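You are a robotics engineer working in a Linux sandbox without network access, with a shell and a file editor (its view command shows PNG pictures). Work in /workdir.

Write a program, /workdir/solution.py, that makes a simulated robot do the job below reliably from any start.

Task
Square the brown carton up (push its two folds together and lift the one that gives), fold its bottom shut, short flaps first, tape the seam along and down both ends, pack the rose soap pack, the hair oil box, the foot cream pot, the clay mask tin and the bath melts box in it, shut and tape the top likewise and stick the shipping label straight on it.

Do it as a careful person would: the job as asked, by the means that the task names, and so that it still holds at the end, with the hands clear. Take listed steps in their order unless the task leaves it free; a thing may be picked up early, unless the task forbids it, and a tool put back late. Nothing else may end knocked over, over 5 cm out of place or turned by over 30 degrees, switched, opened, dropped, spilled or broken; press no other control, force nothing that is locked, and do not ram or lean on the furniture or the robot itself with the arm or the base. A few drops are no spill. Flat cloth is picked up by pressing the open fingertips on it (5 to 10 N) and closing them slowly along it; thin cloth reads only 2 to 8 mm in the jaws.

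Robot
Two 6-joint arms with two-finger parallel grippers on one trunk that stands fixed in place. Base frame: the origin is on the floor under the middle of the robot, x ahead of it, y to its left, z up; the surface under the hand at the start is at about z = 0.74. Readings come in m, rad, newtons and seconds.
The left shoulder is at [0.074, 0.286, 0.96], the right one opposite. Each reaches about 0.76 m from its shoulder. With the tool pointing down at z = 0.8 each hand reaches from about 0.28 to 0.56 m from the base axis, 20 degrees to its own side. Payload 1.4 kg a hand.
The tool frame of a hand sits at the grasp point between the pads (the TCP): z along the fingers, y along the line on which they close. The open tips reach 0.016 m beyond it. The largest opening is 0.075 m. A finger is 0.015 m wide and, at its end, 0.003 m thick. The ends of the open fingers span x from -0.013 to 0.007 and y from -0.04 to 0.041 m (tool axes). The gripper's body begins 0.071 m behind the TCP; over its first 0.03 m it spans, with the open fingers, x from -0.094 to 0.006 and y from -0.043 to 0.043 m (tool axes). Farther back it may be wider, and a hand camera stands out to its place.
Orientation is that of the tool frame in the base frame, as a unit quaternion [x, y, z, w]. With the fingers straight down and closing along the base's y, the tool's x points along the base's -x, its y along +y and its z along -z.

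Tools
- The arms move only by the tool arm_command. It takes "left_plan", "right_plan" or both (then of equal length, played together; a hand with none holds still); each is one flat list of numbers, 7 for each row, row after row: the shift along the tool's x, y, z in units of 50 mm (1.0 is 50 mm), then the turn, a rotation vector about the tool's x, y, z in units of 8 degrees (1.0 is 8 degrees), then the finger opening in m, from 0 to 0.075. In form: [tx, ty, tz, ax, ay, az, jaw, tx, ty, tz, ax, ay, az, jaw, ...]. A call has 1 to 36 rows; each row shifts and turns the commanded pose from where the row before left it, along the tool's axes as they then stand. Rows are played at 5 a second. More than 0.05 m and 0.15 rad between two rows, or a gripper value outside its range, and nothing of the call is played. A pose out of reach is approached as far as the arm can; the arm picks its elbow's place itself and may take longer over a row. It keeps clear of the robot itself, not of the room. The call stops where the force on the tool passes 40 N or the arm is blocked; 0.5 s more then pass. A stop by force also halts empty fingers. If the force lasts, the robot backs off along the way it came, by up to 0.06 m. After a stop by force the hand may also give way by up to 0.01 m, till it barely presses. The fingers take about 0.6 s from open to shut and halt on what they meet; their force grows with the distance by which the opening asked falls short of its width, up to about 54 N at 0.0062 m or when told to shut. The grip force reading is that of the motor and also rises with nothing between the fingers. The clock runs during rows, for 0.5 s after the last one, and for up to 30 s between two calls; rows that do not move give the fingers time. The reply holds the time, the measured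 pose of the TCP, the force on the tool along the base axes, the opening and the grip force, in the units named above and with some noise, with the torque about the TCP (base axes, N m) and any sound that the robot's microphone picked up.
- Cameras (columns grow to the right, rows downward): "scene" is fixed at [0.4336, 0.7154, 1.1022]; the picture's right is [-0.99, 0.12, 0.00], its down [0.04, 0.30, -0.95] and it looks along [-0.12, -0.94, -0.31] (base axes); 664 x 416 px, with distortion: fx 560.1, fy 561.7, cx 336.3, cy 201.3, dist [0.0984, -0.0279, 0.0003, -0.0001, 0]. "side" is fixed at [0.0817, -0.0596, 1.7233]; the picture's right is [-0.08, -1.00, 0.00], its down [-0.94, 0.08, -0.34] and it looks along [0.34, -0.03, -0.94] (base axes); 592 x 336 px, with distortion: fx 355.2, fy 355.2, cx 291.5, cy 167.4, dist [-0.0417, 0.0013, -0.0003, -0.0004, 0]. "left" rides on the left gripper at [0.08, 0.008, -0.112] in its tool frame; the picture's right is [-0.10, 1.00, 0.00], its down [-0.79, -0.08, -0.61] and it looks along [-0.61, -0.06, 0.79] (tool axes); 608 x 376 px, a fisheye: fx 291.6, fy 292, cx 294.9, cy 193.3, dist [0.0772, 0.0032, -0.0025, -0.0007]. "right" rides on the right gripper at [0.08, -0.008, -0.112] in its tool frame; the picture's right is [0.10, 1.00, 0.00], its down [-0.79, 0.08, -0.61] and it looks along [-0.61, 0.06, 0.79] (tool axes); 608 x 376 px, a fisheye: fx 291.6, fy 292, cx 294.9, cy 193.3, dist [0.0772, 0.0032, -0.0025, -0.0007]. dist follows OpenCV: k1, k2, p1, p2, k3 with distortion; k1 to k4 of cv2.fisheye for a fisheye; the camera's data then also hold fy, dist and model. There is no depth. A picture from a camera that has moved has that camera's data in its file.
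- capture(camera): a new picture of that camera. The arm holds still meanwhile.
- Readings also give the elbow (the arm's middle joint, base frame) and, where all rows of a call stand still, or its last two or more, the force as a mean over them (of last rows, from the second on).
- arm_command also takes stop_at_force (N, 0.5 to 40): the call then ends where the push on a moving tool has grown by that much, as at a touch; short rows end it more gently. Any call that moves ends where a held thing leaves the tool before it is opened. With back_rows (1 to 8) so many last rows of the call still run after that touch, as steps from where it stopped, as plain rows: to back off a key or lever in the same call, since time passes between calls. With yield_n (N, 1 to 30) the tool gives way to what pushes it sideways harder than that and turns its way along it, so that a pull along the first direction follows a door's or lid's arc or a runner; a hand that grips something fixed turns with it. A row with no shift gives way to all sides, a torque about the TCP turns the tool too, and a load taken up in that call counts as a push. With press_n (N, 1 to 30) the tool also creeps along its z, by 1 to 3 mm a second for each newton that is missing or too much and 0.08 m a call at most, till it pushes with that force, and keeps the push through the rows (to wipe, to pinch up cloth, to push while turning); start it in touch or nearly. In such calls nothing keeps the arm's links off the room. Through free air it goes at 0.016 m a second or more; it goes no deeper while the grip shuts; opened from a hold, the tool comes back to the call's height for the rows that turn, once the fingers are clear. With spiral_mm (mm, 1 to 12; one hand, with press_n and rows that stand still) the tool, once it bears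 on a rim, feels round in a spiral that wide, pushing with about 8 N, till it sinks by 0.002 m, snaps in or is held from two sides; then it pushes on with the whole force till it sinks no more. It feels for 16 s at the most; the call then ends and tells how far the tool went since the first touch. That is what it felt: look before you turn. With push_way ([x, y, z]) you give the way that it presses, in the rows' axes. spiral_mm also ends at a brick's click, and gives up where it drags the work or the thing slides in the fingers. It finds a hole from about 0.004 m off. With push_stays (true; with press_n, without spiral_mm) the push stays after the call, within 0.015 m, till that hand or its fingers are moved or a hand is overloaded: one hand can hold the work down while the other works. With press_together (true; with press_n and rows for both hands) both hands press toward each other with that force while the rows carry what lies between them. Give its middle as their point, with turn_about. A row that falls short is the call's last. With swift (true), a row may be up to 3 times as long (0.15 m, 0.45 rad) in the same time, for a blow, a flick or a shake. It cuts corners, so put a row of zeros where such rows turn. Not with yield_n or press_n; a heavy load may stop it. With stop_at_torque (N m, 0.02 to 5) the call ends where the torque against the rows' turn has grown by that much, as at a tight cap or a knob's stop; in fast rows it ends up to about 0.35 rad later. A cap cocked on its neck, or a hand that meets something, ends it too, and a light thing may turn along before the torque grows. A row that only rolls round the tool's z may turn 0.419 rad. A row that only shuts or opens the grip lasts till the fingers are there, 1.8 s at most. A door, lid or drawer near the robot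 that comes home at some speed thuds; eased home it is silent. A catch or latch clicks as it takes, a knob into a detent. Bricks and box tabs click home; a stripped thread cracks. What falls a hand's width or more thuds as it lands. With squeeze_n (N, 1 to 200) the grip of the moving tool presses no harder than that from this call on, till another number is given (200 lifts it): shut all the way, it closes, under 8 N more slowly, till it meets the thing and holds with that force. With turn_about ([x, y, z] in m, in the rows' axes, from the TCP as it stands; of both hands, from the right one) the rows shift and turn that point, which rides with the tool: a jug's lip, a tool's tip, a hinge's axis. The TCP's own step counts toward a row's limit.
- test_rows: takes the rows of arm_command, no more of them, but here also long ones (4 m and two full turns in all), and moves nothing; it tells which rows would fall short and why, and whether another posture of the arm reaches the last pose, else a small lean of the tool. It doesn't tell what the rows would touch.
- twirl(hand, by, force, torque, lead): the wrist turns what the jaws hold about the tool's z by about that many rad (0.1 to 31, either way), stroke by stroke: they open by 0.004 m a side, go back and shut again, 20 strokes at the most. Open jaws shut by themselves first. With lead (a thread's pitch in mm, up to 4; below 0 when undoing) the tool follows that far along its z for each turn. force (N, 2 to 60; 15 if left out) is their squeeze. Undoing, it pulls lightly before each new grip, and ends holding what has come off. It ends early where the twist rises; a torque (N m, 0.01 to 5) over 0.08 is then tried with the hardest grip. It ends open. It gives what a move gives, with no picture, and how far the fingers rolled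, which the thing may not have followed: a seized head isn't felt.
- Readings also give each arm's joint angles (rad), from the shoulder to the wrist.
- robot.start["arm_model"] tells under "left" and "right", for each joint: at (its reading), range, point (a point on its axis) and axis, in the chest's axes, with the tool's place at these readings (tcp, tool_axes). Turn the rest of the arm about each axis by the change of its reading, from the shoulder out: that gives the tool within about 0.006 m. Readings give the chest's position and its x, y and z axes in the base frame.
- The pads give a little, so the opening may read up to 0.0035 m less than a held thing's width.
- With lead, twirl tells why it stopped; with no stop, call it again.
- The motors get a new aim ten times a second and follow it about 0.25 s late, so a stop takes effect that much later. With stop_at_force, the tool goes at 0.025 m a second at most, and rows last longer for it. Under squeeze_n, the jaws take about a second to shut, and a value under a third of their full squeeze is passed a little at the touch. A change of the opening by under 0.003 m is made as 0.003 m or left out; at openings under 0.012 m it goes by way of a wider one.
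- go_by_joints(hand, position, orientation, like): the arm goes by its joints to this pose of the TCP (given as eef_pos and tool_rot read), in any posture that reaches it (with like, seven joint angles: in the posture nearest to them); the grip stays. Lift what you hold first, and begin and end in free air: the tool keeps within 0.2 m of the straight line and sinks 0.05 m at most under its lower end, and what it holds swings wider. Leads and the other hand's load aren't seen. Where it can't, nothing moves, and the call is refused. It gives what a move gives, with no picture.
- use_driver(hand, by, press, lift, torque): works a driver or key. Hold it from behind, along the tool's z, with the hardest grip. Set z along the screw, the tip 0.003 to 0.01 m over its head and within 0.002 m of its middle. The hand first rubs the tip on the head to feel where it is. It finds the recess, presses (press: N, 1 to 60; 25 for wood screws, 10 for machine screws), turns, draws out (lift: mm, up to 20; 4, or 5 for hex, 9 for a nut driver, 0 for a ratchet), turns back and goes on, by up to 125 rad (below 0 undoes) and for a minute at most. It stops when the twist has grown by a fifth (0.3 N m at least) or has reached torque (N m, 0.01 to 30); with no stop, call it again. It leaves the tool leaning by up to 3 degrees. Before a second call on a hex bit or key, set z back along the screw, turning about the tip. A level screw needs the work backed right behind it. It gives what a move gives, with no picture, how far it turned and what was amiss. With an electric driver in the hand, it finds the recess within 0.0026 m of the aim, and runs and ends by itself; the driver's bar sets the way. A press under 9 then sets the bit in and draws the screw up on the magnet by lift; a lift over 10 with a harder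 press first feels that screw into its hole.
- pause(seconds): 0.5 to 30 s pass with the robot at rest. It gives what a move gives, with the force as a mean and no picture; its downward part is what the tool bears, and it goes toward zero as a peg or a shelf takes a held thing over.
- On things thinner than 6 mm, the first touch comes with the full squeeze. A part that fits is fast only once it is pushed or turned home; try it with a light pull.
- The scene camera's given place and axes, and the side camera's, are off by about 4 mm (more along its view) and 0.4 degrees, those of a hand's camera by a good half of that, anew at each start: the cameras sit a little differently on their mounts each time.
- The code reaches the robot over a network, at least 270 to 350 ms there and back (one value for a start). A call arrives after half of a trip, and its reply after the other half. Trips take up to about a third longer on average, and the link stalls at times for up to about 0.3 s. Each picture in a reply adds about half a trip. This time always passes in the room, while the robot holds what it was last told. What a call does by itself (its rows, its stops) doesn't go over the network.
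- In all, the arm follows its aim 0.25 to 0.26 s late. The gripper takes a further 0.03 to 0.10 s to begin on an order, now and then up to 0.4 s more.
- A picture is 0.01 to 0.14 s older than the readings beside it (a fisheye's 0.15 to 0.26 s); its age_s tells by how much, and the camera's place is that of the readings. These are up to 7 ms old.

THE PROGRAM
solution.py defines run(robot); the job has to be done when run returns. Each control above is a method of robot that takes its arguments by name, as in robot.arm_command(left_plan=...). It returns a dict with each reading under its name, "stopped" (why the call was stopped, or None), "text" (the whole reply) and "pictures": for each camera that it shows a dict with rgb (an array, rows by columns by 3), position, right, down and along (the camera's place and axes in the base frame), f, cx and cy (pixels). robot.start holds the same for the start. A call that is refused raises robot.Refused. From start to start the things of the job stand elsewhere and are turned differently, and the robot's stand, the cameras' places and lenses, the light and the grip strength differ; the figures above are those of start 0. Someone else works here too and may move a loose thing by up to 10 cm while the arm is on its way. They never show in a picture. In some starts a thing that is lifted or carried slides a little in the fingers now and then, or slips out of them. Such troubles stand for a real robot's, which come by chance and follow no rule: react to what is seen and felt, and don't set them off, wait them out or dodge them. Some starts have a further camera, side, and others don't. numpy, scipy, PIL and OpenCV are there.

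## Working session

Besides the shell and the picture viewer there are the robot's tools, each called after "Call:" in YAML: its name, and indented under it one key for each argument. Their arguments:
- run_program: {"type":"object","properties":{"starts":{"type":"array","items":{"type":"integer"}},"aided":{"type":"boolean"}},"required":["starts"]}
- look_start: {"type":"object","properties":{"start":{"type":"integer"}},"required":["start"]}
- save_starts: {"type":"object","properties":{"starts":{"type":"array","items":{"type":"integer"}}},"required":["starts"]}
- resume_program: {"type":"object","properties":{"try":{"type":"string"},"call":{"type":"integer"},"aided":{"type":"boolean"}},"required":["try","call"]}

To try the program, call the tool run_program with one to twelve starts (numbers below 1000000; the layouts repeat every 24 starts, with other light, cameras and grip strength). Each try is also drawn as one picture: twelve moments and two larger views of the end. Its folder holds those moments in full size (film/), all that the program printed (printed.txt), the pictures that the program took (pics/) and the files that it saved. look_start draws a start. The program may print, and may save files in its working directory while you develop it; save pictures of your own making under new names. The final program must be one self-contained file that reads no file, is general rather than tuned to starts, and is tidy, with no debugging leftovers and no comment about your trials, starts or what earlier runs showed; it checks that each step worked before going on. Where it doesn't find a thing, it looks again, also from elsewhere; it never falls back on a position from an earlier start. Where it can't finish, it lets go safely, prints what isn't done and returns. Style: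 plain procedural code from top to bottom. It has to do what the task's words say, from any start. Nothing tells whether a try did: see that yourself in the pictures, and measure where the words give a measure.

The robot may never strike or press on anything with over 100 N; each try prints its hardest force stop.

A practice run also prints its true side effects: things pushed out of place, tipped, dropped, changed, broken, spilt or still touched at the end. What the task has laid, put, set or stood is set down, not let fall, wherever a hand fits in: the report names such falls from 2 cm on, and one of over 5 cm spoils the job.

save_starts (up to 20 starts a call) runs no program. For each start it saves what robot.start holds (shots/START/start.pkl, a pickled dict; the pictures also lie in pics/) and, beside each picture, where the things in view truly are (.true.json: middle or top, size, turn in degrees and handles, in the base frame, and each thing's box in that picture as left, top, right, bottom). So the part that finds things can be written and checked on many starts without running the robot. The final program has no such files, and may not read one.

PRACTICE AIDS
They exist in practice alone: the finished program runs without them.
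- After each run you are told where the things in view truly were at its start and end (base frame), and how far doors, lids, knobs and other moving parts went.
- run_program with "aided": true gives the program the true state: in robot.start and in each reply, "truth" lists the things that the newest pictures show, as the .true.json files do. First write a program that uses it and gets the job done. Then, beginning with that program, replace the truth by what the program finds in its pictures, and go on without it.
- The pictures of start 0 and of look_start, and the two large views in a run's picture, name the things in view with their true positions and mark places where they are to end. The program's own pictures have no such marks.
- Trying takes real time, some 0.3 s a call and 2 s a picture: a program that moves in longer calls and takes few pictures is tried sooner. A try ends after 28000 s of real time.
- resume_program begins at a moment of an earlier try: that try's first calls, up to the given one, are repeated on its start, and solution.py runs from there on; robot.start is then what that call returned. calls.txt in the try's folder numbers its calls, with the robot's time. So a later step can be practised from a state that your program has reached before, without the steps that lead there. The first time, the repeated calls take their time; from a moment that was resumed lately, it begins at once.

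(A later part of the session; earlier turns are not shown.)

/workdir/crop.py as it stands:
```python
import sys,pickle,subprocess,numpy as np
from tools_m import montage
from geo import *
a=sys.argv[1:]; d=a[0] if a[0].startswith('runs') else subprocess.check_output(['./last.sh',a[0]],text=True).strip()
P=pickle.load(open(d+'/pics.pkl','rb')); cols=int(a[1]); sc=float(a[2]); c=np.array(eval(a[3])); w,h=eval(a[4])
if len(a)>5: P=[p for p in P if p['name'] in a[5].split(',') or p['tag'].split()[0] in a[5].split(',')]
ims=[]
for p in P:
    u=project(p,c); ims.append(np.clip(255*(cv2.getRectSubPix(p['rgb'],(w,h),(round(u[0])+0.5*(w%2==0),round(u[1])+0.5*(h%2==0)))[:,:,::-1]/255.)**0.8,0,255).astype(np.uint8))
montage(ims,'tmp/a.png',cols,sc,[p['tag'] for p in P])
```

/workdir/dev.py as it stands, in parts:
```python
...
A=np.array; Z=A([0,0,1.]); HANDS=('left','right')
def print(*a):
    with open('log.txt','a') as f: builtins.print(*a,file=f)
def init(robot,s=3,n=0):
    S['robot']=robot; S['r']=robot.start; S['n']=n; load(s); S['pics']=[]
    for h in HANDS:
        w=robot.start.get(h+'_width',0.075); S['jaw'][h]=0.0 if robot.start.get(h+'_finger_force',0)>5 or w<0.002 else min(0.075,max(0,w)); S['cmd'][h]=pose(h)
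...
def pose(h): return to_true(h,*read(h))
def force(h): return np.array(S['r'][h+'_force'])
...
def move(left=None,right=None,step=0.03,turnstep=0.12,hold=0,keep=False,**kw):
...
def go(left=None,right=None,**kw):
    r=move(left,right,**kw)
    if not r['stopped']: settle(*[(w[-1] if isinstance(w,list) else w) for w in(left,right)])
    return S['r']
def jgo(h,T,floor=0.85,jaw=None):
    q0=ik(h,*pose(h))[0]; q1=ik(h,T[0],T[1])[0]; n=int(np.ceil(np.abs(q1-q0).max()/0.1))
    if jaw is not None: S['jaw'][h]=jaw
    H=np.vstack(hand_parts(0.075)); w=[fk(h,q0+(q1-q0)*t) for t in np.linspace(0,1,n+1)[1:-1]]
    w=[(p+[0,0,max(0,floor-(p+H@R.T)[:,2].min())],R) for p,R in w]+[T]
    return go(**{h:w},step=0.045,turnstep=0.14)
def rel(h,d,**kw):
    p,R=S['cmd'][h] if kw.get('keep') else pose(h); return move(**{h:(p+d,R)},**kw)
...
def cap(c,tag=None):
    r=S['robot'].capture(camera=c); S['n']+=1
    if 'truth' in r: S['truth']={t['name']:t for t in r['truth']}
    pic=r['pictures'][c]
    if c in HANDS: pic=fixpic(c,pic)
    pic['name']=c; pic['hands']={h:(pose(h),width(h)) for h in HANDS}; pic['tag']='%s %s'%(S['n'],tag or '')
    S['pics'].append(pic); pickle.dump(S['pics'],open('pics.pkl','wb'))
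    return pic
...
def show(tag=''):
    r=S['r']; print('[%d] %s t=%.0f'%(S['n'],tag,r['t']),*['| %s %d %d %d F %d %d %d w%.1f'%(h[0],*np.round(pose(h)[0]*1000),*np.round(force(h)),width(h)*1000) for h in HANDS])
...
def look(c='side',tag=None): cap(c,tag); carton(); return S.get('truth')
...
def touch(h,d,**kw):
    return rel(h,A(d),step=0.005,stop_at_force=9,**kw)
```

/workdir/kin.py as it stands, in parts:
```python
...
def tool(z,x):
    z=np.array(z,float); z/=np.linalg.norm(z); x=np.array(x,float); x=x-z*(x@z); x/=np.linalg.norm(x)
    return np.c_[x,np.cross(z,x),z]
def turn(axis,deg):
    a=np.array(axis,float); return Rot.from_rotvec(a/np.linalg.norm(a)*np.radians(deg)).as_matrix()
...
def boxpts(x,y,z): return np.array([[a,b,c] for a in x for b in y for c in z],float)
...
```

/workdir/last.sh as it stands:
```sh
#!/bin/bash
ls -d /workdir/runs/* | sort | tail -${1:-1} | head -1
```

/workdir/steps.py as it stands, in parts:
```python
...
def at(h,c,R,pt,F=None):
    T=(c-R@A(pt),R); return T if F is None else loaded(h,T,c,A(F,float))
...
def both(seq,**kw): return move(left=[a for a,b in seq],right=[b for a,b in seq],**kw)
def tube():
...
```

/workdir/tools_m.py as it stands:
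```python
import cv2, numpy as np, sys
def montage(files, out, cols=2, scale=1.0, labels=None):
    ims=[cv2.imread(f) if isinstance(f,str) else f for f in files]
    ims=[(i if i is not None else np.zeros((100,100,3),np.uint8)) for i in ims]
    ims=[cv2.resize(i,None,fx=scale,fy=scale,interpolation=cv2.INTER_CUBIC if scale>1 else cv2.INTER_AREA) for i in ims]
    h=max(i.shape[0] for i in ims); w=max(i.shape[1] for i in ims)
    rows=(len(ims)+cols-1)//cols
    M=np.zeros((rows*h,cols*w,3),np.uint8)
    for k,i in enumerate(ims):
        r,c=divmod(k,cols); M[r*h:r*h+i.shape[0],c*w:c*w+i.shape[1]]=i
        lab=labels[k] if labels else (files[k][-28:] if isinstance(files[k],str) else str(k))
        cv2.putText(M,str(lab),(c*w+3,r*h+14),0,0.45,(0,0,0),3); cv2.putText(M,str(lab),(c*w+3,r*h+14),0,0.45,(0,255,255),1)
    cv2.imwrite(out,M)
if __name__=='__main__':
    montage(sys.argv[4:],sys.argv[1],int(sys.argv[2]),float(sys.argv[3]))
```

Call:
resume_program:
  try: "runs/020_start3"
  call: 72
  aided: true

```text
start 3: the program ran to its end; ended at 187 s after 69 calls; force stops 0; side effects: none; picture: runs/024_start3/film.png
truly, at the start (base frame, m): brown carton middle [0.375, -0.105, 0.742], turned -90.0 degrees; rose soap pack middle [0.257, 0.204, 0.754], turned 66.0 degrees; brown carton inside top [0.333, -0.105, 0.818], turned -90.0 degrees; hair oil box middle [0.394, 0.24, 0.757], turned -119.0 degrees; foot cream pot middle [0.347, 0.14, 0.759], turned 87.0 degrees; clay mask tin middle [0.451, 0.057, 0.754], turned 37.0 degrees; bath melts box middle [0.544, 0.042, 0.758], turned -46.0 degrees; shipping label middle [0.522, 0.182, 0.815], turned -78.0 degrees; purple face cloth middle [0.302, 0.435, 0.768], its own corners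 [[0.325, 0.547, 0.743], [0.36, 0.43, 0.745], [0.268, 0.32, 0.743], [0.366, 0.452, 0.786]], 21% lying open; brown carton left bottom flap middle [0.293, -0.075, 0.748], turned to 0.0 degrees (shut 90.0, open 0.0); brown carton front bottom flap middle [0.289, -0.105, 0.742], turned to 0.0 degrees (shut 90.0, open 0.0); brown carton left wall middle [0.375, -0.075, 0.748], turned to 2.0 degrees (shut 90.0, open 0.0); brown carton back bottom flap middle [0.289, -0.255, 0.751], turned to 0.0 degrees (shut 90.0, open 0.0); brown carton left top flap middle [0.457, -0.075, 0.748], turned to 0.0 degrees (shut 90.0, open 0.0); brown carton back wall middle [0.375, -0.255, 0.751], turned to 178.0 degrees (shut 90.0, open 0.0); brown carton front top flap middle [0.461, -0.105, 0.742], turned to 0.0 degrees (shut 90.0, open 0.0)
truly, at the end (base frame, m): brown carton middle [0.407, -0.126, 0.742], turned -87.0 degrees; rose soap pack middle [0.257, 0.204, 0.754], turned 66.0 degrees; hair oil box middle [0.394, 0.24, 0.757], turned -119.0 degrees; foot cream pot middle [0.347, 0.14, 0.759], turned 87.0 degrees; clay mask tin middle [0.451, 0.057, 0.754], turned 37.0 degrees; bath melts box middle [0.544, 0.042, 0.758], turned -46.0 degrees; shipping label middle [0.522, 0.182, 0.815], turned -78.0 degrees; brown carton right wall middle [0.415, -0.26, 0.813], turned to 68.7 degrees (shut 90.0, open 0.0); brown carton left wall middle [0.402, -0.047, 0.814], turned to 68.7 degrees (shut 90.0, open 0.0); brown carton left bottom flap middle [0.319, -0.052, 0.814], turned to 0.0 degrees (shut 90.0, open 0.0); brown carton right bottom flap middle [0.332, -0.265, 0.813], turned to -0.0 degrees (shut 90.0, open 0.0); brown carton right top flap middle [0.497, -0.255, 0.813],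 turned to -0.0 degrees (shut 90.0, open 0.0); brown carton left top flap middle [0.484, -0.042, 0.814], turned to 0.0 degrees (shut 90.0, open 0.0); brown carton back wall middle [0.41, -0.18, 0.885], turned to 111.3 degrees (shut 90.0, open 0.0); teal tape gun middle [0.408, -0.442, 0.769], turned 15.0 degrees; brown carton back bottom flap middle [0.324, -0.185, 0.885], turned to 0.0 degrees (shut 90.0, open 0.0)
truly, parts that move: brown carton left bottom flap turns from 90 (shut) to 0 (open) degrees: 0 at the start, 0 to 0 on the way, 0 at the end; brown carton front bottom flap turns from 90 (shut) to 0 (open) degrees: 0 at the start, 0 to 0.2 on the way, 0.2 at the end; brown carton left wall turns from 90 (shut) to 0 (open) degrees: 2 at the start, 2 to 92.5 on the way, 68.7 at the end; brown carton back bottom flap turns from 90 (shut) to 0 (open) degrees: 0 at the start, 0 to 0 on the way, 0 at the end; brown carton left top flap turns from 90 (shut) to 0 (open) degrees: 0 at the start, 0 to 0 on the way, 0 at the end; brown carton back wall turns from 90 (shut) to 0 (open) degrees: 178 at the start, 87.5 to 178 on the way, 111.3 at the end; brown carton front top flap turns from 90 (shut) to 0 (open) degrees: 0 at the start, 0 to 1.2 on the way, 1.2 at the end; brown carton right wall turns from 90 (shut) to 0 (open) degrees: 92.5 at the start, 63.8 to 92.5 on the way, 68.7 at the end
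```

```bash
cd /workdir; cat $(./last.sh)/log.txt | sed -E 's/ [bflr][BT]=0//g'
```

```text
   carton [0.382, -0.132, 0.742] -88.0 0 bW=87 lW=92 rW=92
   walls [ 0.379 -0.021  0.819] [ 0.385 -0.235  0.819]
== -45 18 0.075 0
[82] squeeze t=111 | l 382 -9 824 F -3 12 3 w74.8 | r 390 -248 826 F -2 -12 0 w0.0
   carton [0.387, -0.134, 0.742] -87.0 0 bW=90 lW=89 rW=89
   walls [ 0.382 -0.028  0.819] [ 0.393 -0.242  0.819]
[84] lift t=113 | l 381 -9 837 F 1 9 -6 w74.8 | r 391 -248 846 F 1 -9 -2 w0.0
   carton [0.385, -0.132, 0.757] -87.0 3 bW=94 lW=85 rW=85
   walls [ 0.38  -0.027  0.83 ] [ 0.393 -0.241  0.838]
   carton [0.385, -0.132, 0.742] -87.0 0 bW=93 lW=86 rW=86
   walls [ 0.379 -0.03   0.819] [ 0.391 -0.243  0.818]
== -45 30 0.075 0
[91] squeeze t=122 | l 379 -11 814 F 0 11 0 w75.1 | r 386 -249 830 F -1 -10 1 w0.0
   carton [0.391, -0.136, 0.742] -88.0 0 bW=89 lW=91 rW=91
   walls [ 0.388 -0.028  0.819] [ 0.394 -0.242  0.819]
[93] lift t=124 | l 381 -13 837 F -2 9 -4 w75.1 | r 390 -251 848 F 2 -10 -2 w0.0
   carton [0.393, -0.137, 0.751] -87.0 5 bW=94 lW=85 rW=85
   walls [ 0.387 -0.03   0.819] [ 0.398 -0.243  0.836]
   carton [0.391, -0.139, 0.742] -89.0 0 bW=88 lW=91 rW=91
   walls [ 0.39  -0.03   0.819] [ 0.393 -0.244  0.819]
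== -45 30 0.075 0
[100] squeeze t=134 | l 388 -16 820 F -2 12 0 w75.1 | r 395 -254 830 F -3 -11 0 w0.0
   carton [0.393, -0.138, 0.742] -88.0 0 bW=92 lW=87 rW=87
   walls [ 0.39  -0.034  0.819] [ 0.397 -0.248  0.819]
[102] lift t=136 | l 389 -18 843 F 0 8 -3 w75.1 | r 398 -255 849 F 1 -8 -2 w0.0
   carton [0.391, -0.136, 0.751] -86.0 5 bW=100 lW=79 rW=79
   walls [ 0.384 -0.036  0.819] [ 0.4   -0.248  0.838]
   carton [0.389, -0.135, 0.742] -86.0 0 bW=95 lW=84 rW=84
   walls [ 0.382 -0.036  0.819] [ 0.397 -0.249  0.818]
== -45 30 0.02 15
[109] squeeze t=145 | l 368 -17 812 F -3 13 4 w19.7 | r 395 -258 829 F -1 -12 0 w0.0
   carton [0.391, -0.134, 0.742] -85.0 0 bW=98 lW=82 rW=82
   walls [ 0.382 -0.038  0.818] [ 0.402 -0.251  0.818]
[111] lift t=147 | l 377 -26 845 F -1 6 0 w20.0 | r 395 -255 847 F 0 -9 -1 w0.0
   carton [0.392, -0.117, 0.753] -86.0 6 bW=115 lW=64 rW=64
   walls [ 0.387 -0.036  0.815] [ 0.401 -0.248  0.836]
   carton [0.393, -0.12, 0.742] -86.0 0 bW=109 lW=70 rW=70
   walls [ 0.387 -0.038  0.815] [ 0.402 -0.252  0.814]
   unreachable left [ 0.389 -0.001  0.822] [ 43.  47. 147. -96.  78. -53.] -0.14
   unreachable left [ 0.389 -0.001  0.822] [ 43.  47. 147. -96.  78. -53.] -0.14
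   unreachable left [ 0.389 -0.001  0.822] [ 43.  47. 147. -96.  78. -53.] -0.14
== -45 30 0.02 -15
   unreachable left [ 0.39  -0.019  0.822] [ 44.  47. 146. -95.  79. -53.] -0.12
   unreachable left [ 0.38  -0.038  0.835] [ 46.  47. 144. -95.  76. -51.] -0.12
[118] squeeze t=158 | l 390 -23 832 F -3 14 4 w19.7 | r 403 -259 825 F 3 -13 -1 w0.0
   carton [0.399, -0.121, 0.742] -87.0 0 bW=110 lW=69 rW=69
   walls [ 0.394 -0.04   0.815] [ 0.406 -0.254  0.814]
   unreachable left [ 0.38  -0.037  0.855] [ 46.  45. 144. -94.  76. -51.] -0.1
[120] lift t=160 | l 391 -23 845 F 1 8 -4 w19.7 | r 405 -260 844 F 1 -9 -2 w0.0
   carton [0.399, -0.122, 0.756] -87.0 2 bW=112 lW=67 rW=67
   walls [ 0.394 -0.04   0.825] [ 0.406 -0.253  0.832]
   unreachable left [ 0.38  -0.038  0.835] [ 46.  47. 144. -95.  76. -51.] -0.12
   unreachable left [ 0.39  -0.019  0.822] [ 46.  47. 144. -94.  77. -52.] -0.11
   unreachable left [0.388 0.004 0.822] [ 42.  48. 148. -97.  77. -53.] -0.15
   carton [0.397, -0.12, 0.742] -87.0 0 bW=111 lW=69 rW=69
   walls [ 0.393 -0.04   0.814] [ 0.404 -0.254  0.813]
== -45 30 0.0 0
[127] squeeze t=169 | l 397 -27 824 F -1 15 4 w0.0 | r 403 -262 825 F 0 -16 2 w0.0
   carton [0.398, -0.124, 0.742] -87.0 0 bW=109 lW=70 rW=70
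   walls [ 0.394 -0.043  0.815] [ 0.406 -0.256  0.814]
[129] lift t=171 | l 398 -32 851 F 0 6 0 w0.0 | r 403 -259 842 F 0 -10 -2 w0.0
   carton [0.399, -0.121, 0.75] -87.0 5 bW=114 lW=65 rW=65
   walls [ 0.395 -0.04   0.815] [ 0.406 -0.253  0.83 ]
   carton [0.403, -0.126, 0.742] -87.0 0 bW=109 lW=70 rW=70
   walls [ 0.398 -0.045  0.815] [ 0.41  -0.258  0.814]
== -45 30 0.0 15
[136] squeeze t=181 | l 400 -29 820 F -1 14 5 w0.0 | r 405 -266 824 F 0 -14 0 w0.0
   carton [0.404, -0.128, 0.742] -86.0 0 bW=110 lW=69 rW=69
   walls [ 0.398 -0.047  0.815] [ 0.412 -0.26   0.813]
[138] lift t=183 | l 405 -37 851 F -1 8 0 w0.0 | r 406 -264 842 F 0 -9 -2 w0.0
   carton [0.405, -0.124, 0.751] -87.0 5 bW=116 lW=63 rW=63
   walls [ 0.401 -0.045  0.814] [ 0.412 -0.257  0.831]
   carton [0.407, -0.126, 0.742] -87.0 0 bW=111 lW=68 rW=68
   walls [ 0.402 -0.047  0.814] [ 0.415 -0.26   0.813]
```

```bash
cd /workdir; cat >> steps.py <<'E'
def pins(c,yaw,F,gap=0,rl=(45,20),ll=(45,20)):
    u,y,_=turn(Z,yaw).T
    RR=turn(y,rl[0])@tool(y*np.tan(np.radians(rl[1]))-Z,-y); RL=turn(y,-ll[0])@tool(y*np.tan(np.radians(ll[1]))-Z,-y)
    return at('left',c-(0.105+gap)*u,RL,[0.007,-0.003,0.016],F*u),at('right',c+(0.103+gap)*u,RR,[0.007,0.003,0.016],-F*u)
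E
cat > solution.py <<'E'
import sys; sys.path.insert(0,'/workdir')
from steps import *
def run(robot):
    init(robot,n=72); c,yaw=tube(); F=5; y=turn(Z,yaw)[:,1]; c=c-0.033*y
    a,b=pins(c,yaw,0,0.03)
    jgo('left',(a[0]+0.1*Z,a[1]),jaw=0.0); jgo('right',(b[0]+0.12*Z,b[1]),jaw=0.0)
    go(*pins(c,yaw,0,0.015)); show()
    both([pins(c,yaw,0),pins(c,yaw,F)],step=0.008,keep=True); show('squeeze'); tube()
    for dz in(0.02,0.05,0.08,0.11,0.125):
        both([pins(c+dz*Z,yaw,F)],step=0.012,keep=True); show('lift'); tube(); cap('scene')
    both([pins(c+0.078*Z,yaw,F)],step=0.012,keep=True); show('down'); tube()
    both([pins(c+0.078*Z,yaw,0),pins(c+0.078*Z,yaw,0,0.03)],step=0.01,keep=True); show('off'); tube(); cap('scene')
E
```

```text
(no output)
```

Call:
resume_program:
  try: "runs/020_start3"
  call: 72
  aided: true

```text
start 3: the program ran to its end; ended at 125 s after 31 calls; force stops 0; side effects: none; picture: runs/025_start3/film.png
truly, at the start (base frame, m): brown carton middle [0.375, -0.105, 0.742], turned -90.0 degrees; rose soap pack middle [0.257, 0.204, 0.754], turned 66.0 degrees; brown carton inside top [0.333, -0.105, 0.818], turned -90.0 degrees; hair oil box middle [0.394, 0.24, 0.757], turned -119.0 degrees; foot cream pot middle [0.347, 0.14, 0.759], turned 87.0 degrees; clay mask tin middle [0.451, 0.057, 0.754], turned 37.0 degrees; bath melts box middle [0.544, 0.042, 0.758], turned -46.0 degrees; shipping label middle [0.522, 0.182, 0.815], turned -78.0 degrees; purple face cloth middle [0.302, 0.435, 0.768], its own corners [[0.325, 0.547, 0.743], [0.36, 0.43, 0.745], [0.268, 0.32, 0.743], [0.366, 0.452, 0.786]], 21% lying open; brown carton left bottom flap middle [0.293, -0.075, 0.748], turned to 0.0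 degrees (shut 90.0, open 0.0); brown carton front bottom flap middle [0.289, -0.105, 0.742], turned to 0.0 degrees (shut 90.0, open 0.0); brown carton left wall middle [0.375, -0.075, 0.748], turned to 2.0 degrees (shut 90.0, open 0.0); brown carton back bottom flap middle [0.289, -0.255, 0.751], turned to 0.0 degrees (shut 90.0, open 0.0); brown carton left top flap middle [0.457, -0.075, 0.748], turned to 0.0 degrees (shut 90.0, open 0.0); brown carton back wall middle [0.375, -0.255, 0.751], turned to 178.0 degrees (shut 90.0, open 0.0); brown carton front top flap middle [0.461, -0.105, 0.742], turned to 0.0 degrees (shut 90.0, open 0.0)
truly, at the end (base frame, m): brown carton middle [0.384, -0.092, 0.742], turned -91.0 degrees; rose soap pack middle [0.257, 0.204, 0.754], turned 66.0 degrees; brown carton inside top [0.342, -0.091, 0.818], turned -91.0 degrees; hair oil box middle [0.394, 0.24, 0.757], turned -119.0 degrees; foot cream pot middle [0.347, 0.14, 0.759], turned 87.0 degrees; clay mask tin middle [0.451, 0.057, 0.754], turned 37.0 degrees; bath melts box middle [0.544, 0.042, 0.758], turned -46.0 degrees; shipping label middle [0.522, 0.182, 0.815], turned -78.0 degrees; brown carton left wall middle [0.386, -0.001, 0.817], turned to 77.3 degrees (shut 90.0, open 0.0); brown carton left bottom flap middle [0.304, 0.001, 0.817], turned to 0.0 degrees (shut 90.0, open 0.0); brown carton right wall middle [0.381, -0.215, 0.816], turned to 77.3 degrees (shut 90.0, open 0.0); brown carton right bottom flap middle [0.298, -0.213, 0.816], turned to -0.0 degrees (shut 90.0, open 0.0); brown carton back wall middle [0.383, -0.124, 0.892], turned to 102.7 degrees (shut 90.0, open 0.0); brown carton left top flap middle [0.468, -0.003, 0.817], turned to 0.0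 degrees (shut 90.0, open 0.0); brown carton back bottom flap middle [0.297, -0.122, 0.892], turned to 0.0 degrees (shut 90.0, open 0.0); brown carton right top flap middle [0.463, -0.217, 0.816], turned to -0.0 degrees (shut 90.0, open 0.0)
truly, parts that move: brown carton left bottom flap turns from 90 (shut) to 0 (open) degrees: 0 at the start, 0 to 0 on the way, 0 at the end; brown carton front bottom flap turns from 90 (shut) to 0 (open) degrees: 0 at the start, 0 to 0.2 on the way, 0.2 at the end; brown carton left wall turns from 90 (shut) to 0 (open) degrees: 2 at the start, 2 to 92.5 on the way, 77.3 at the end; brown carton back bottom flap turns from 90 (shut) to 0 (open) degrees: 0 at the start, 0 to 0 on the way, 0 at the end; brown carton left top flap turns from 90 (shut) to 0 (open) degrees: 0 at the start, 0 to 0 on the way, 0 at the end; brown carton back wall turns from 90 (shut) to 0 (open) degrees: 178 at the start, 87.5 to 178 on the way, 102.7 at the end; brown carton front top flap turns from 90 (shut) to 0 (open) degrees: 0 at the start, 0 to 0 on the way, 0 at the end; brown carton right wall turns from 90 (shut) to 0 (open) degrees: 92.5 at the start, 62.3 to 92.5 on the way, 77.3 at the end
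```

```bash
cd /workdir; cat $(./last.sh)/log.txt | sed -E 's/ [bflr][BT]=0//g'; python3 crop.py 1 3 1.5 0.38,-0.05,0.88 300,260 scene
```

```text
   carton [0.382, -0.132, 0.742] -88.0 0 bW=87 lW=92 rW=92
   walls [ 0.379 -0.021  0.819] [ 0.385 -0.235  0.819]
[81]  t=106 | l 350 4 832 F -3 1 1 w0.0 | r 357 -261 827 F 0 1 -2 w0.0
[82] squeeze t=107 | l 354 -14 835 F -2 5 2 w0.0 | r 354 -248 823 F 2 -6 -3 w0.0
   carton [0.385, -0.108, 0.745] -90.0 2 bW=113 lW=66 rW=66
   walls [ 0.384 -0.029  0.814] [ 0.385 -0.242  0.818]
[84] lift t=109 | l 358 -20 858 F 1 2 -3 w0.0 | r 353 -245 846 F 0 -2 -2 w0.0
   carton [0.384, -0.107, 0.755] -90.0 7 bW=117 lW=62 rW=62
   walls [ 0.384 -0.026  0.815] [ 0.383 -0.238  0.841]
[87] lift t=112 | l 355 -19 889 F 1 -1 -3 w0.0 | r 353 -244 876 F -1 0 -2 w0.0
   carton [0.383, -0.106, 0.761] -91.0 10 bW=115 lW=64 rW=64
   walls [ 0.384 -0.021  0.816] [ 0.382 -0.231  0.853]
[90] lift t=114 | l 356 -20 919 F 1 0 -3 w0.0 | r 352 -242 907 F 1 -1 -2 w0.0
   carton [0.384, -0.092, 0.742] -91.0 0 bW=102 lW=77 rW=77
   walls [ 0.386 -0.001  0.817] [ 0.381 -0.215  0.816]
[93] lift t=116 | l 356 -20 950 F 0 0 -1 w0.0 | r 353 -241 938 F 0 0 -2 w0.0
   carton [0.384, -0.092, 0.742] -91.0 0 bW=102 lW=77 rW=77
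   walls [ 0.386 -0.001  0.817] [ 0.381 -0.215  0.816]
[96] lift t=119 | l 356 -18 964 F 0 0 -2 w0.0 | r 353 -241 953 F 0 -1 -2 w0.0
   carton [0.384, -0.092, 0.742] -91.0 0 bW=102 lW=77 rW=77
   walls [ 0.386 -0.001  0.817] [ 0.381 -0.215  0.816]
[99] down t=121 | l 351 -18 919 F 1 1 1 w0.0 | r 349 -240 909 F 0 0 0 w0.0
   carton [0.384, -0.092, 0.742] -91.0 0 bW=102 lW=77 rW=77
   walls [ 0.386 -0.001  0.817] [ 0.381 -0.215  0.816]
[101] off t=124 | l 355 17 908 F 2 -1 -1 w0.0 | r 356 -277 905 F -2 2 0 w0.0
   carton [0.384, -0.092, 0.742] -91.0 0 bW=102 lW=77 rW=77
   walls [ 0.386 -0.001  0.817] [ 0.381 -0.215  0.816]
```

View /workdir/tmp/a.png

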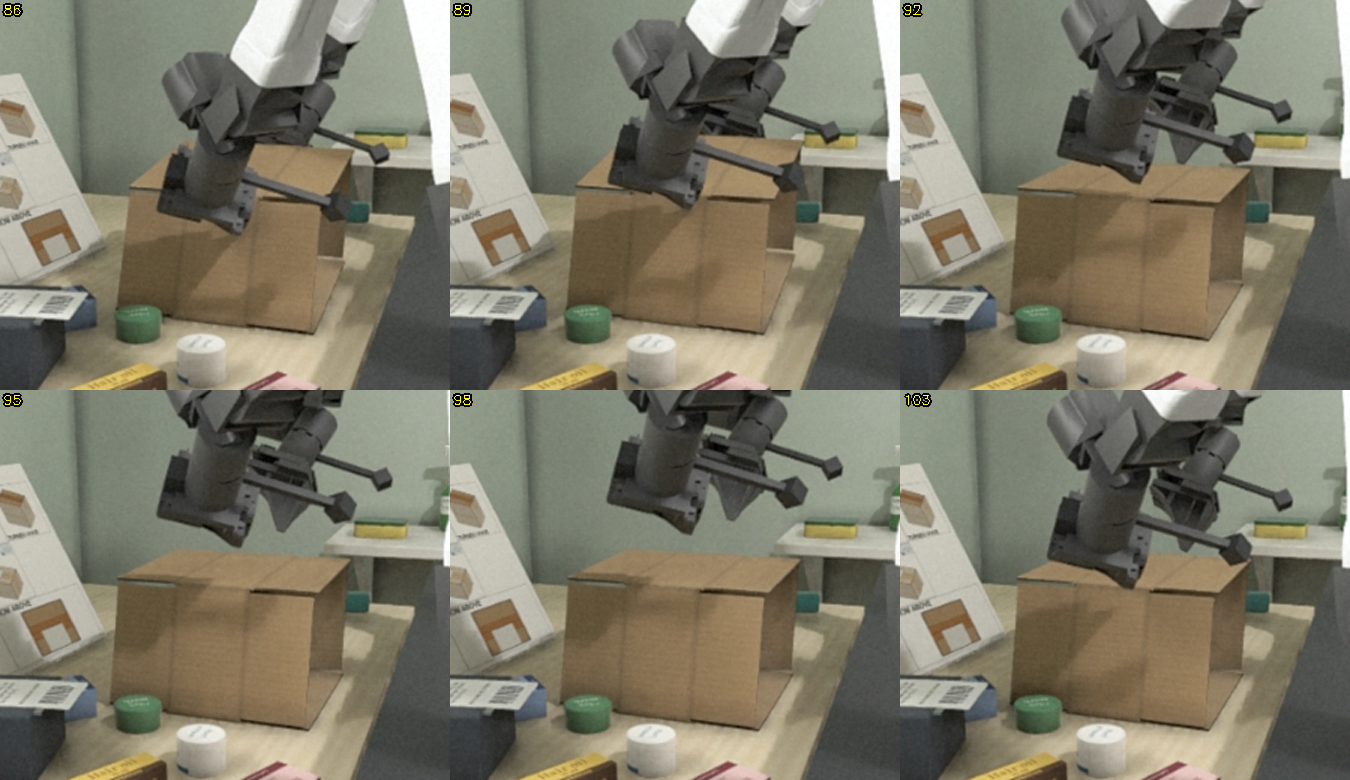

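```bash
cd /workdir; cat > solution.py <<'E'
import sys; sys.path.insert(0,'/workdir')
from steps import *
def run(robot):
    init(robot)
    RR=tool([0.2,0,-1],[-1,0,0]); c=A([0.375,-0.20,0.7525])
    jgo('right',at('right',c+0.1*Z,RR,[0.007,0,0.016]),jaw=0); go(right=at('right',c+0.01*Z,RR,[0.007,0,0.016])); touch('right',-0.02*Z); rel('right',-0.004*Z,step=0.002); show('pin')
    first=True
    for name,z,x,d in(('x+',[0.45,0,-1],[-1,0,0],[0,-1,0]),('x-15',[0,-0.27,-1],[0,-1,0],[1,0,0]),('x-35',[0,-0.7,-1],[0,-1,0],[1,0,0]),('y30',[0.05,-0.6,-1],[-1,0,0],[1,0,0]),('y45',[0.3,-1,-1],[-1,0,0],[1,0,0])):
        R=tool(z,x); d=A(d,float); c=A([0.355,-0.02,0.747]); P=boxpts((-0.008,0.007),(-0.003,0.003),(0.016,)); pt=P[(P@R.T)[:,2].argmin()]
        if name[1]=='-': R=tool([0.25*0,z[1],-1],x) if ik('left',*at('left',c,R,pt))[1]>0 else R
        T=lambda c,F=None:at('left',c,R,pt,F)
        print(name,np.degrees(ik('left',*T(c))[0]),R[:,0]@Z)
        if ik('left',*T(c))[1]<0.02: continue
        try:
            jgo('left',T(c+0.12*Z),jaw=0); go(left=T(c+0.012*Z))
            for s in(1,0): move(left=T(c+0.012*Z+s*0.03*d),step=0.004,keep=True); print('  air',force('left'))
            touch('left',-0.025*Z); p,Q=pose('left'); c=p+Q@pt; print('  touch',c)
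            move(left=T(c,[0,0,-14]),step=0.004,keep=True); print('  press',force('left'))
            for s in(0.02,0.04,0.01,-0.015):
                move(left=T(c+s*d,[0,0,-14]),step=0.004,keep=True); p,Q=pose('left'); print('  drag',s,force('left'),p+Q@pt-c)
            rel('left',0.05*Z)
        except RuntimeError: print('skip')
    look()
E
```

```text
(no output)
```

Call:
run_program:
  starts: [3]
  aided: true

```text
start 3: the program ran to its end; ended at 93 s after 52 calls; force stops 0; side effects: order carton back is still touched; picture: runs/026_start3/film.png
truly, at the start (base frame, m): brown carton middle [0.375, -0.105, 0.742], turned -90.0 degrees; rose soap pack middle [0.257, 0.204, 0.754], turned 66.0 degrees; brown carton inside top [0.333, -0.105, 0.818], turned -90.0 degrees; hair oil box middle [0.394, 0.24, 0.757], turned -119.0 degrees; foot cream pot middle [0.347, 0.14, 0.759], turned 87.0 degrees; clay mask tin middle [0.451, 0.057, 0.754], turned 37.0 degrees; bath melts box middle [0.544, 0.042, 0.758], turned -46.0 degrees; shipping label middle [0.522, 0.182, 0.815], turned -78.0 degrees; purple face cloth middle [0.302, 0.435, 0.768], its own corners [[0.325, 0.547, 0.743], [0.36, 0.43, 0.745], [0.268, 0.32, 0.743], [0.366, 0.452, 0.786]], 21% lying open; brown carton left bottom flap middle [0.293, -0.075, 0.748], turned to 0.0 degrees (shut 90.0, open 0.0); brown carton front bottom flap middle [0.289, -0.105, 0.742], turned to 0.0 degrees (shut 90.0, open 0.0); brown carton left wall middle [0.375, -0.075, 0.748], turned to 2.0 degrees (shut 90.0, open 0.0); brown carton back bottom flap middle [0.289, -0.255, 0.751], turned to 0.0 degrees (shut 90.0, open 0.0); brown carton left top flap middle [0.457,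 -0.075, 0.748], turned to 0.0 degrees (shut 90.0, open 0.0); brown carton back wall middle [0.375, -0.255, 0.751], turned to 178.0 degrees (shut 90.0, open 0.0); brown carton front top flap middle [0.461, -0.105, 0.742], turned to 0.0 degrees (shut 90.0, open 0.0)
truly, at the end (base frame, m): brown carton middle [0.38, -0.102, 0.742], turned -90.0 degrees; rose soap pack middle [0.257, 0.204, 0.754], turned 66.0 degrees; brown carton inside top [0.338, -0.102, 0.818], turned -90.0 degrees; hair oil box middle [0.394, 0.24, 0.757], turned -119.0 degrees; foot cream pot middle [0.347, 0.14, 0.759], turned 87.0 degrees; clay mask tin middle [0.451, 0.057, 0.754], turned 37.0 degrees; bath melts box middle [0.544, 0.042, 0.758], turned -46.0 degrees; shipping label middle [0.522, 0.182, 0.815], turned -78.0 degrees; brown carton back wall middle [0.38, -0.252, 0.751], turned to 178.0 degrees (shut 90.0, open 0.0); brown carton left wall middle [0.38, -0.072, 0.748], turned to 2.0 degrees (shut 90.0, open 0.0); brown carton left bottom flap middle [0.297, -0.072, 0.748], turned to 0.0 degrees (shut 90.0, open 0.0); brown carton back top flap middle [0.466, -0.252, 0.751], turned to 0.0 degrees (shut 90.0, open 0.0); brown carton back bottom flap middle [0.293, -0.252, 0.751], turned to 0.0 degrees (shut 90.0, open 0.0); brown carton front bottom flap middle [0.293, -0.102, 0.742], turned to 0.1 degrees (shut 90.0, open 0.0); brown carton front top flap middle [0.466, -0.102, 0.742], turned to 0.1 degrees (shut 90.0, open 0.0); brown carton left top flap middle [0.462, -0.072, 0.748], turned to 0.0 degrees (shut 90.0, open 0.0)
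truly, parts that move: brown carton left bottom flap turns from 90 (shut) to 0 (open) degrees: 0 at the start, 0 to 0 on the way, 0 at the end; brown carton front bottom flap turns from 90 (shut) to 0 (open) degrees: 0 at the start, 0 to 0.1 on the way, 0.1 at the end; brown carton left wall turns from 90 (shut) to 0 (open) degrees: 2 at the start, 2 to 2 on the way, 2 at the end; brown carton back bottom flap turns from 90 (shut) to 0 (open) degrees: 0 at the start, 0 to 0 on the way, 0 at the end; brown carton left top flap turns from 90 (shut) to 0 (open) degrees: 0 at the start, 0 to 0 on the way, 0 at the end; brown carton back wall turns from 90 (shut) to 0 (open) degrees: 178 at the start, 178 to 178 on the way, 178 at the end; brown carton front top flap turns from 90 (shut) to 0 (open) degrees: 0 at the start, 0 to 0.1 on the way, 0.1 at the end; brown carton back top flap turns from 90 (shut) to 0 (open) degrees: 0 at the start, 0 to 0 on the way, 0 at the end
```

```bash
cd /workdir; cat $(./last.sh)/log.txt | sed -E 's/ [bflr][BT]=0//g' | grep -v STOPPED
```

```text
[8] pin t=11 | l 247 472 1018 F 0 0 0 w75.1 | r 381 -199 772 F -4 -1 10 w0.0
x+ [ 49.925  41.12  100.162  22.561 108.301  47.306] -0.4103646773287978
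  air [-2.   3.7  1.1]
  air [ 3.8 -3.8 -1.6]
  touch [ 0.355 -0.02   0.749]
  press [-0.3 -0.9 18.6]
  drag 0.02 [-1.3  5.  21.6] [-0.004 -0.002 -0.004]
  drag 0.04 [-0.5  8.  21.9] [-0.004 -0.003 -0.004]
  drag 0.01 [-0.5 -0.5 18. ] [-0.002  0.    -0.003]
  drag -0.015 [-1.1 -3.3 17.2] [-0.002  0.004 -0.003]
x-15 [ 39.15   38.976 109.886  21.464  78.338 130.14 ] 0.26066585229076455
x-35 [ 32.492  40.271 122.601  -3.48   61.073 127.861] 0.5734623443633284
y30 [ 33.96   43.321 104.756  11.284  66.271  39.022] -0.03673096130811793
  air [-2.9  1.7  0.6]
  air [ 3.5 -1.9 -1.9]
  touch [ 0.357 -0.023  0.748]
  press [-0.9  0.8 12.1]
  drag 0.02 [-6.7  0.2 13. ] [ 0.003  0.005 -0.004]
  drag 0.04 [-8.4  0.1 15.5] [ 0.012  0.006 -0.003]
  drag 0.01 [ 2.8  1.7 14.5] [ 0.008  0.004 -0.004]
  drag -0.015 [ 5.7  4.4 16.9] [ 0.005  0.003 -0.004]
y45 [ 31.55   40.433 123.979 -22.326  61.257  46.586] -0.14673479641335552
  air [-3.1  0.5  1.8]
  air [ 2.3 -1.6 -1.5]
  touch [ 0.361 -0.024  0.749]
  press [ 0.2  0.3 10.6]
  drag 0.02 [-4.8  2.8 17.8] [ 0.001  0.005 -0.005]
  drag 0.04 [-9.4  2.3 18. ] [ 0.007  0.006 -0.006]
  drag 0.01 [ 1.6 -1.6 11. ] [ 0.004  0.004 -0.005]
  drag -0.015 [ 5.2 -3.1  7.8] [-0.004  0.006 -0.005]
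   carton [0.38, -0.102, 0.742] -90.0 0 bW=178 lW=2
```

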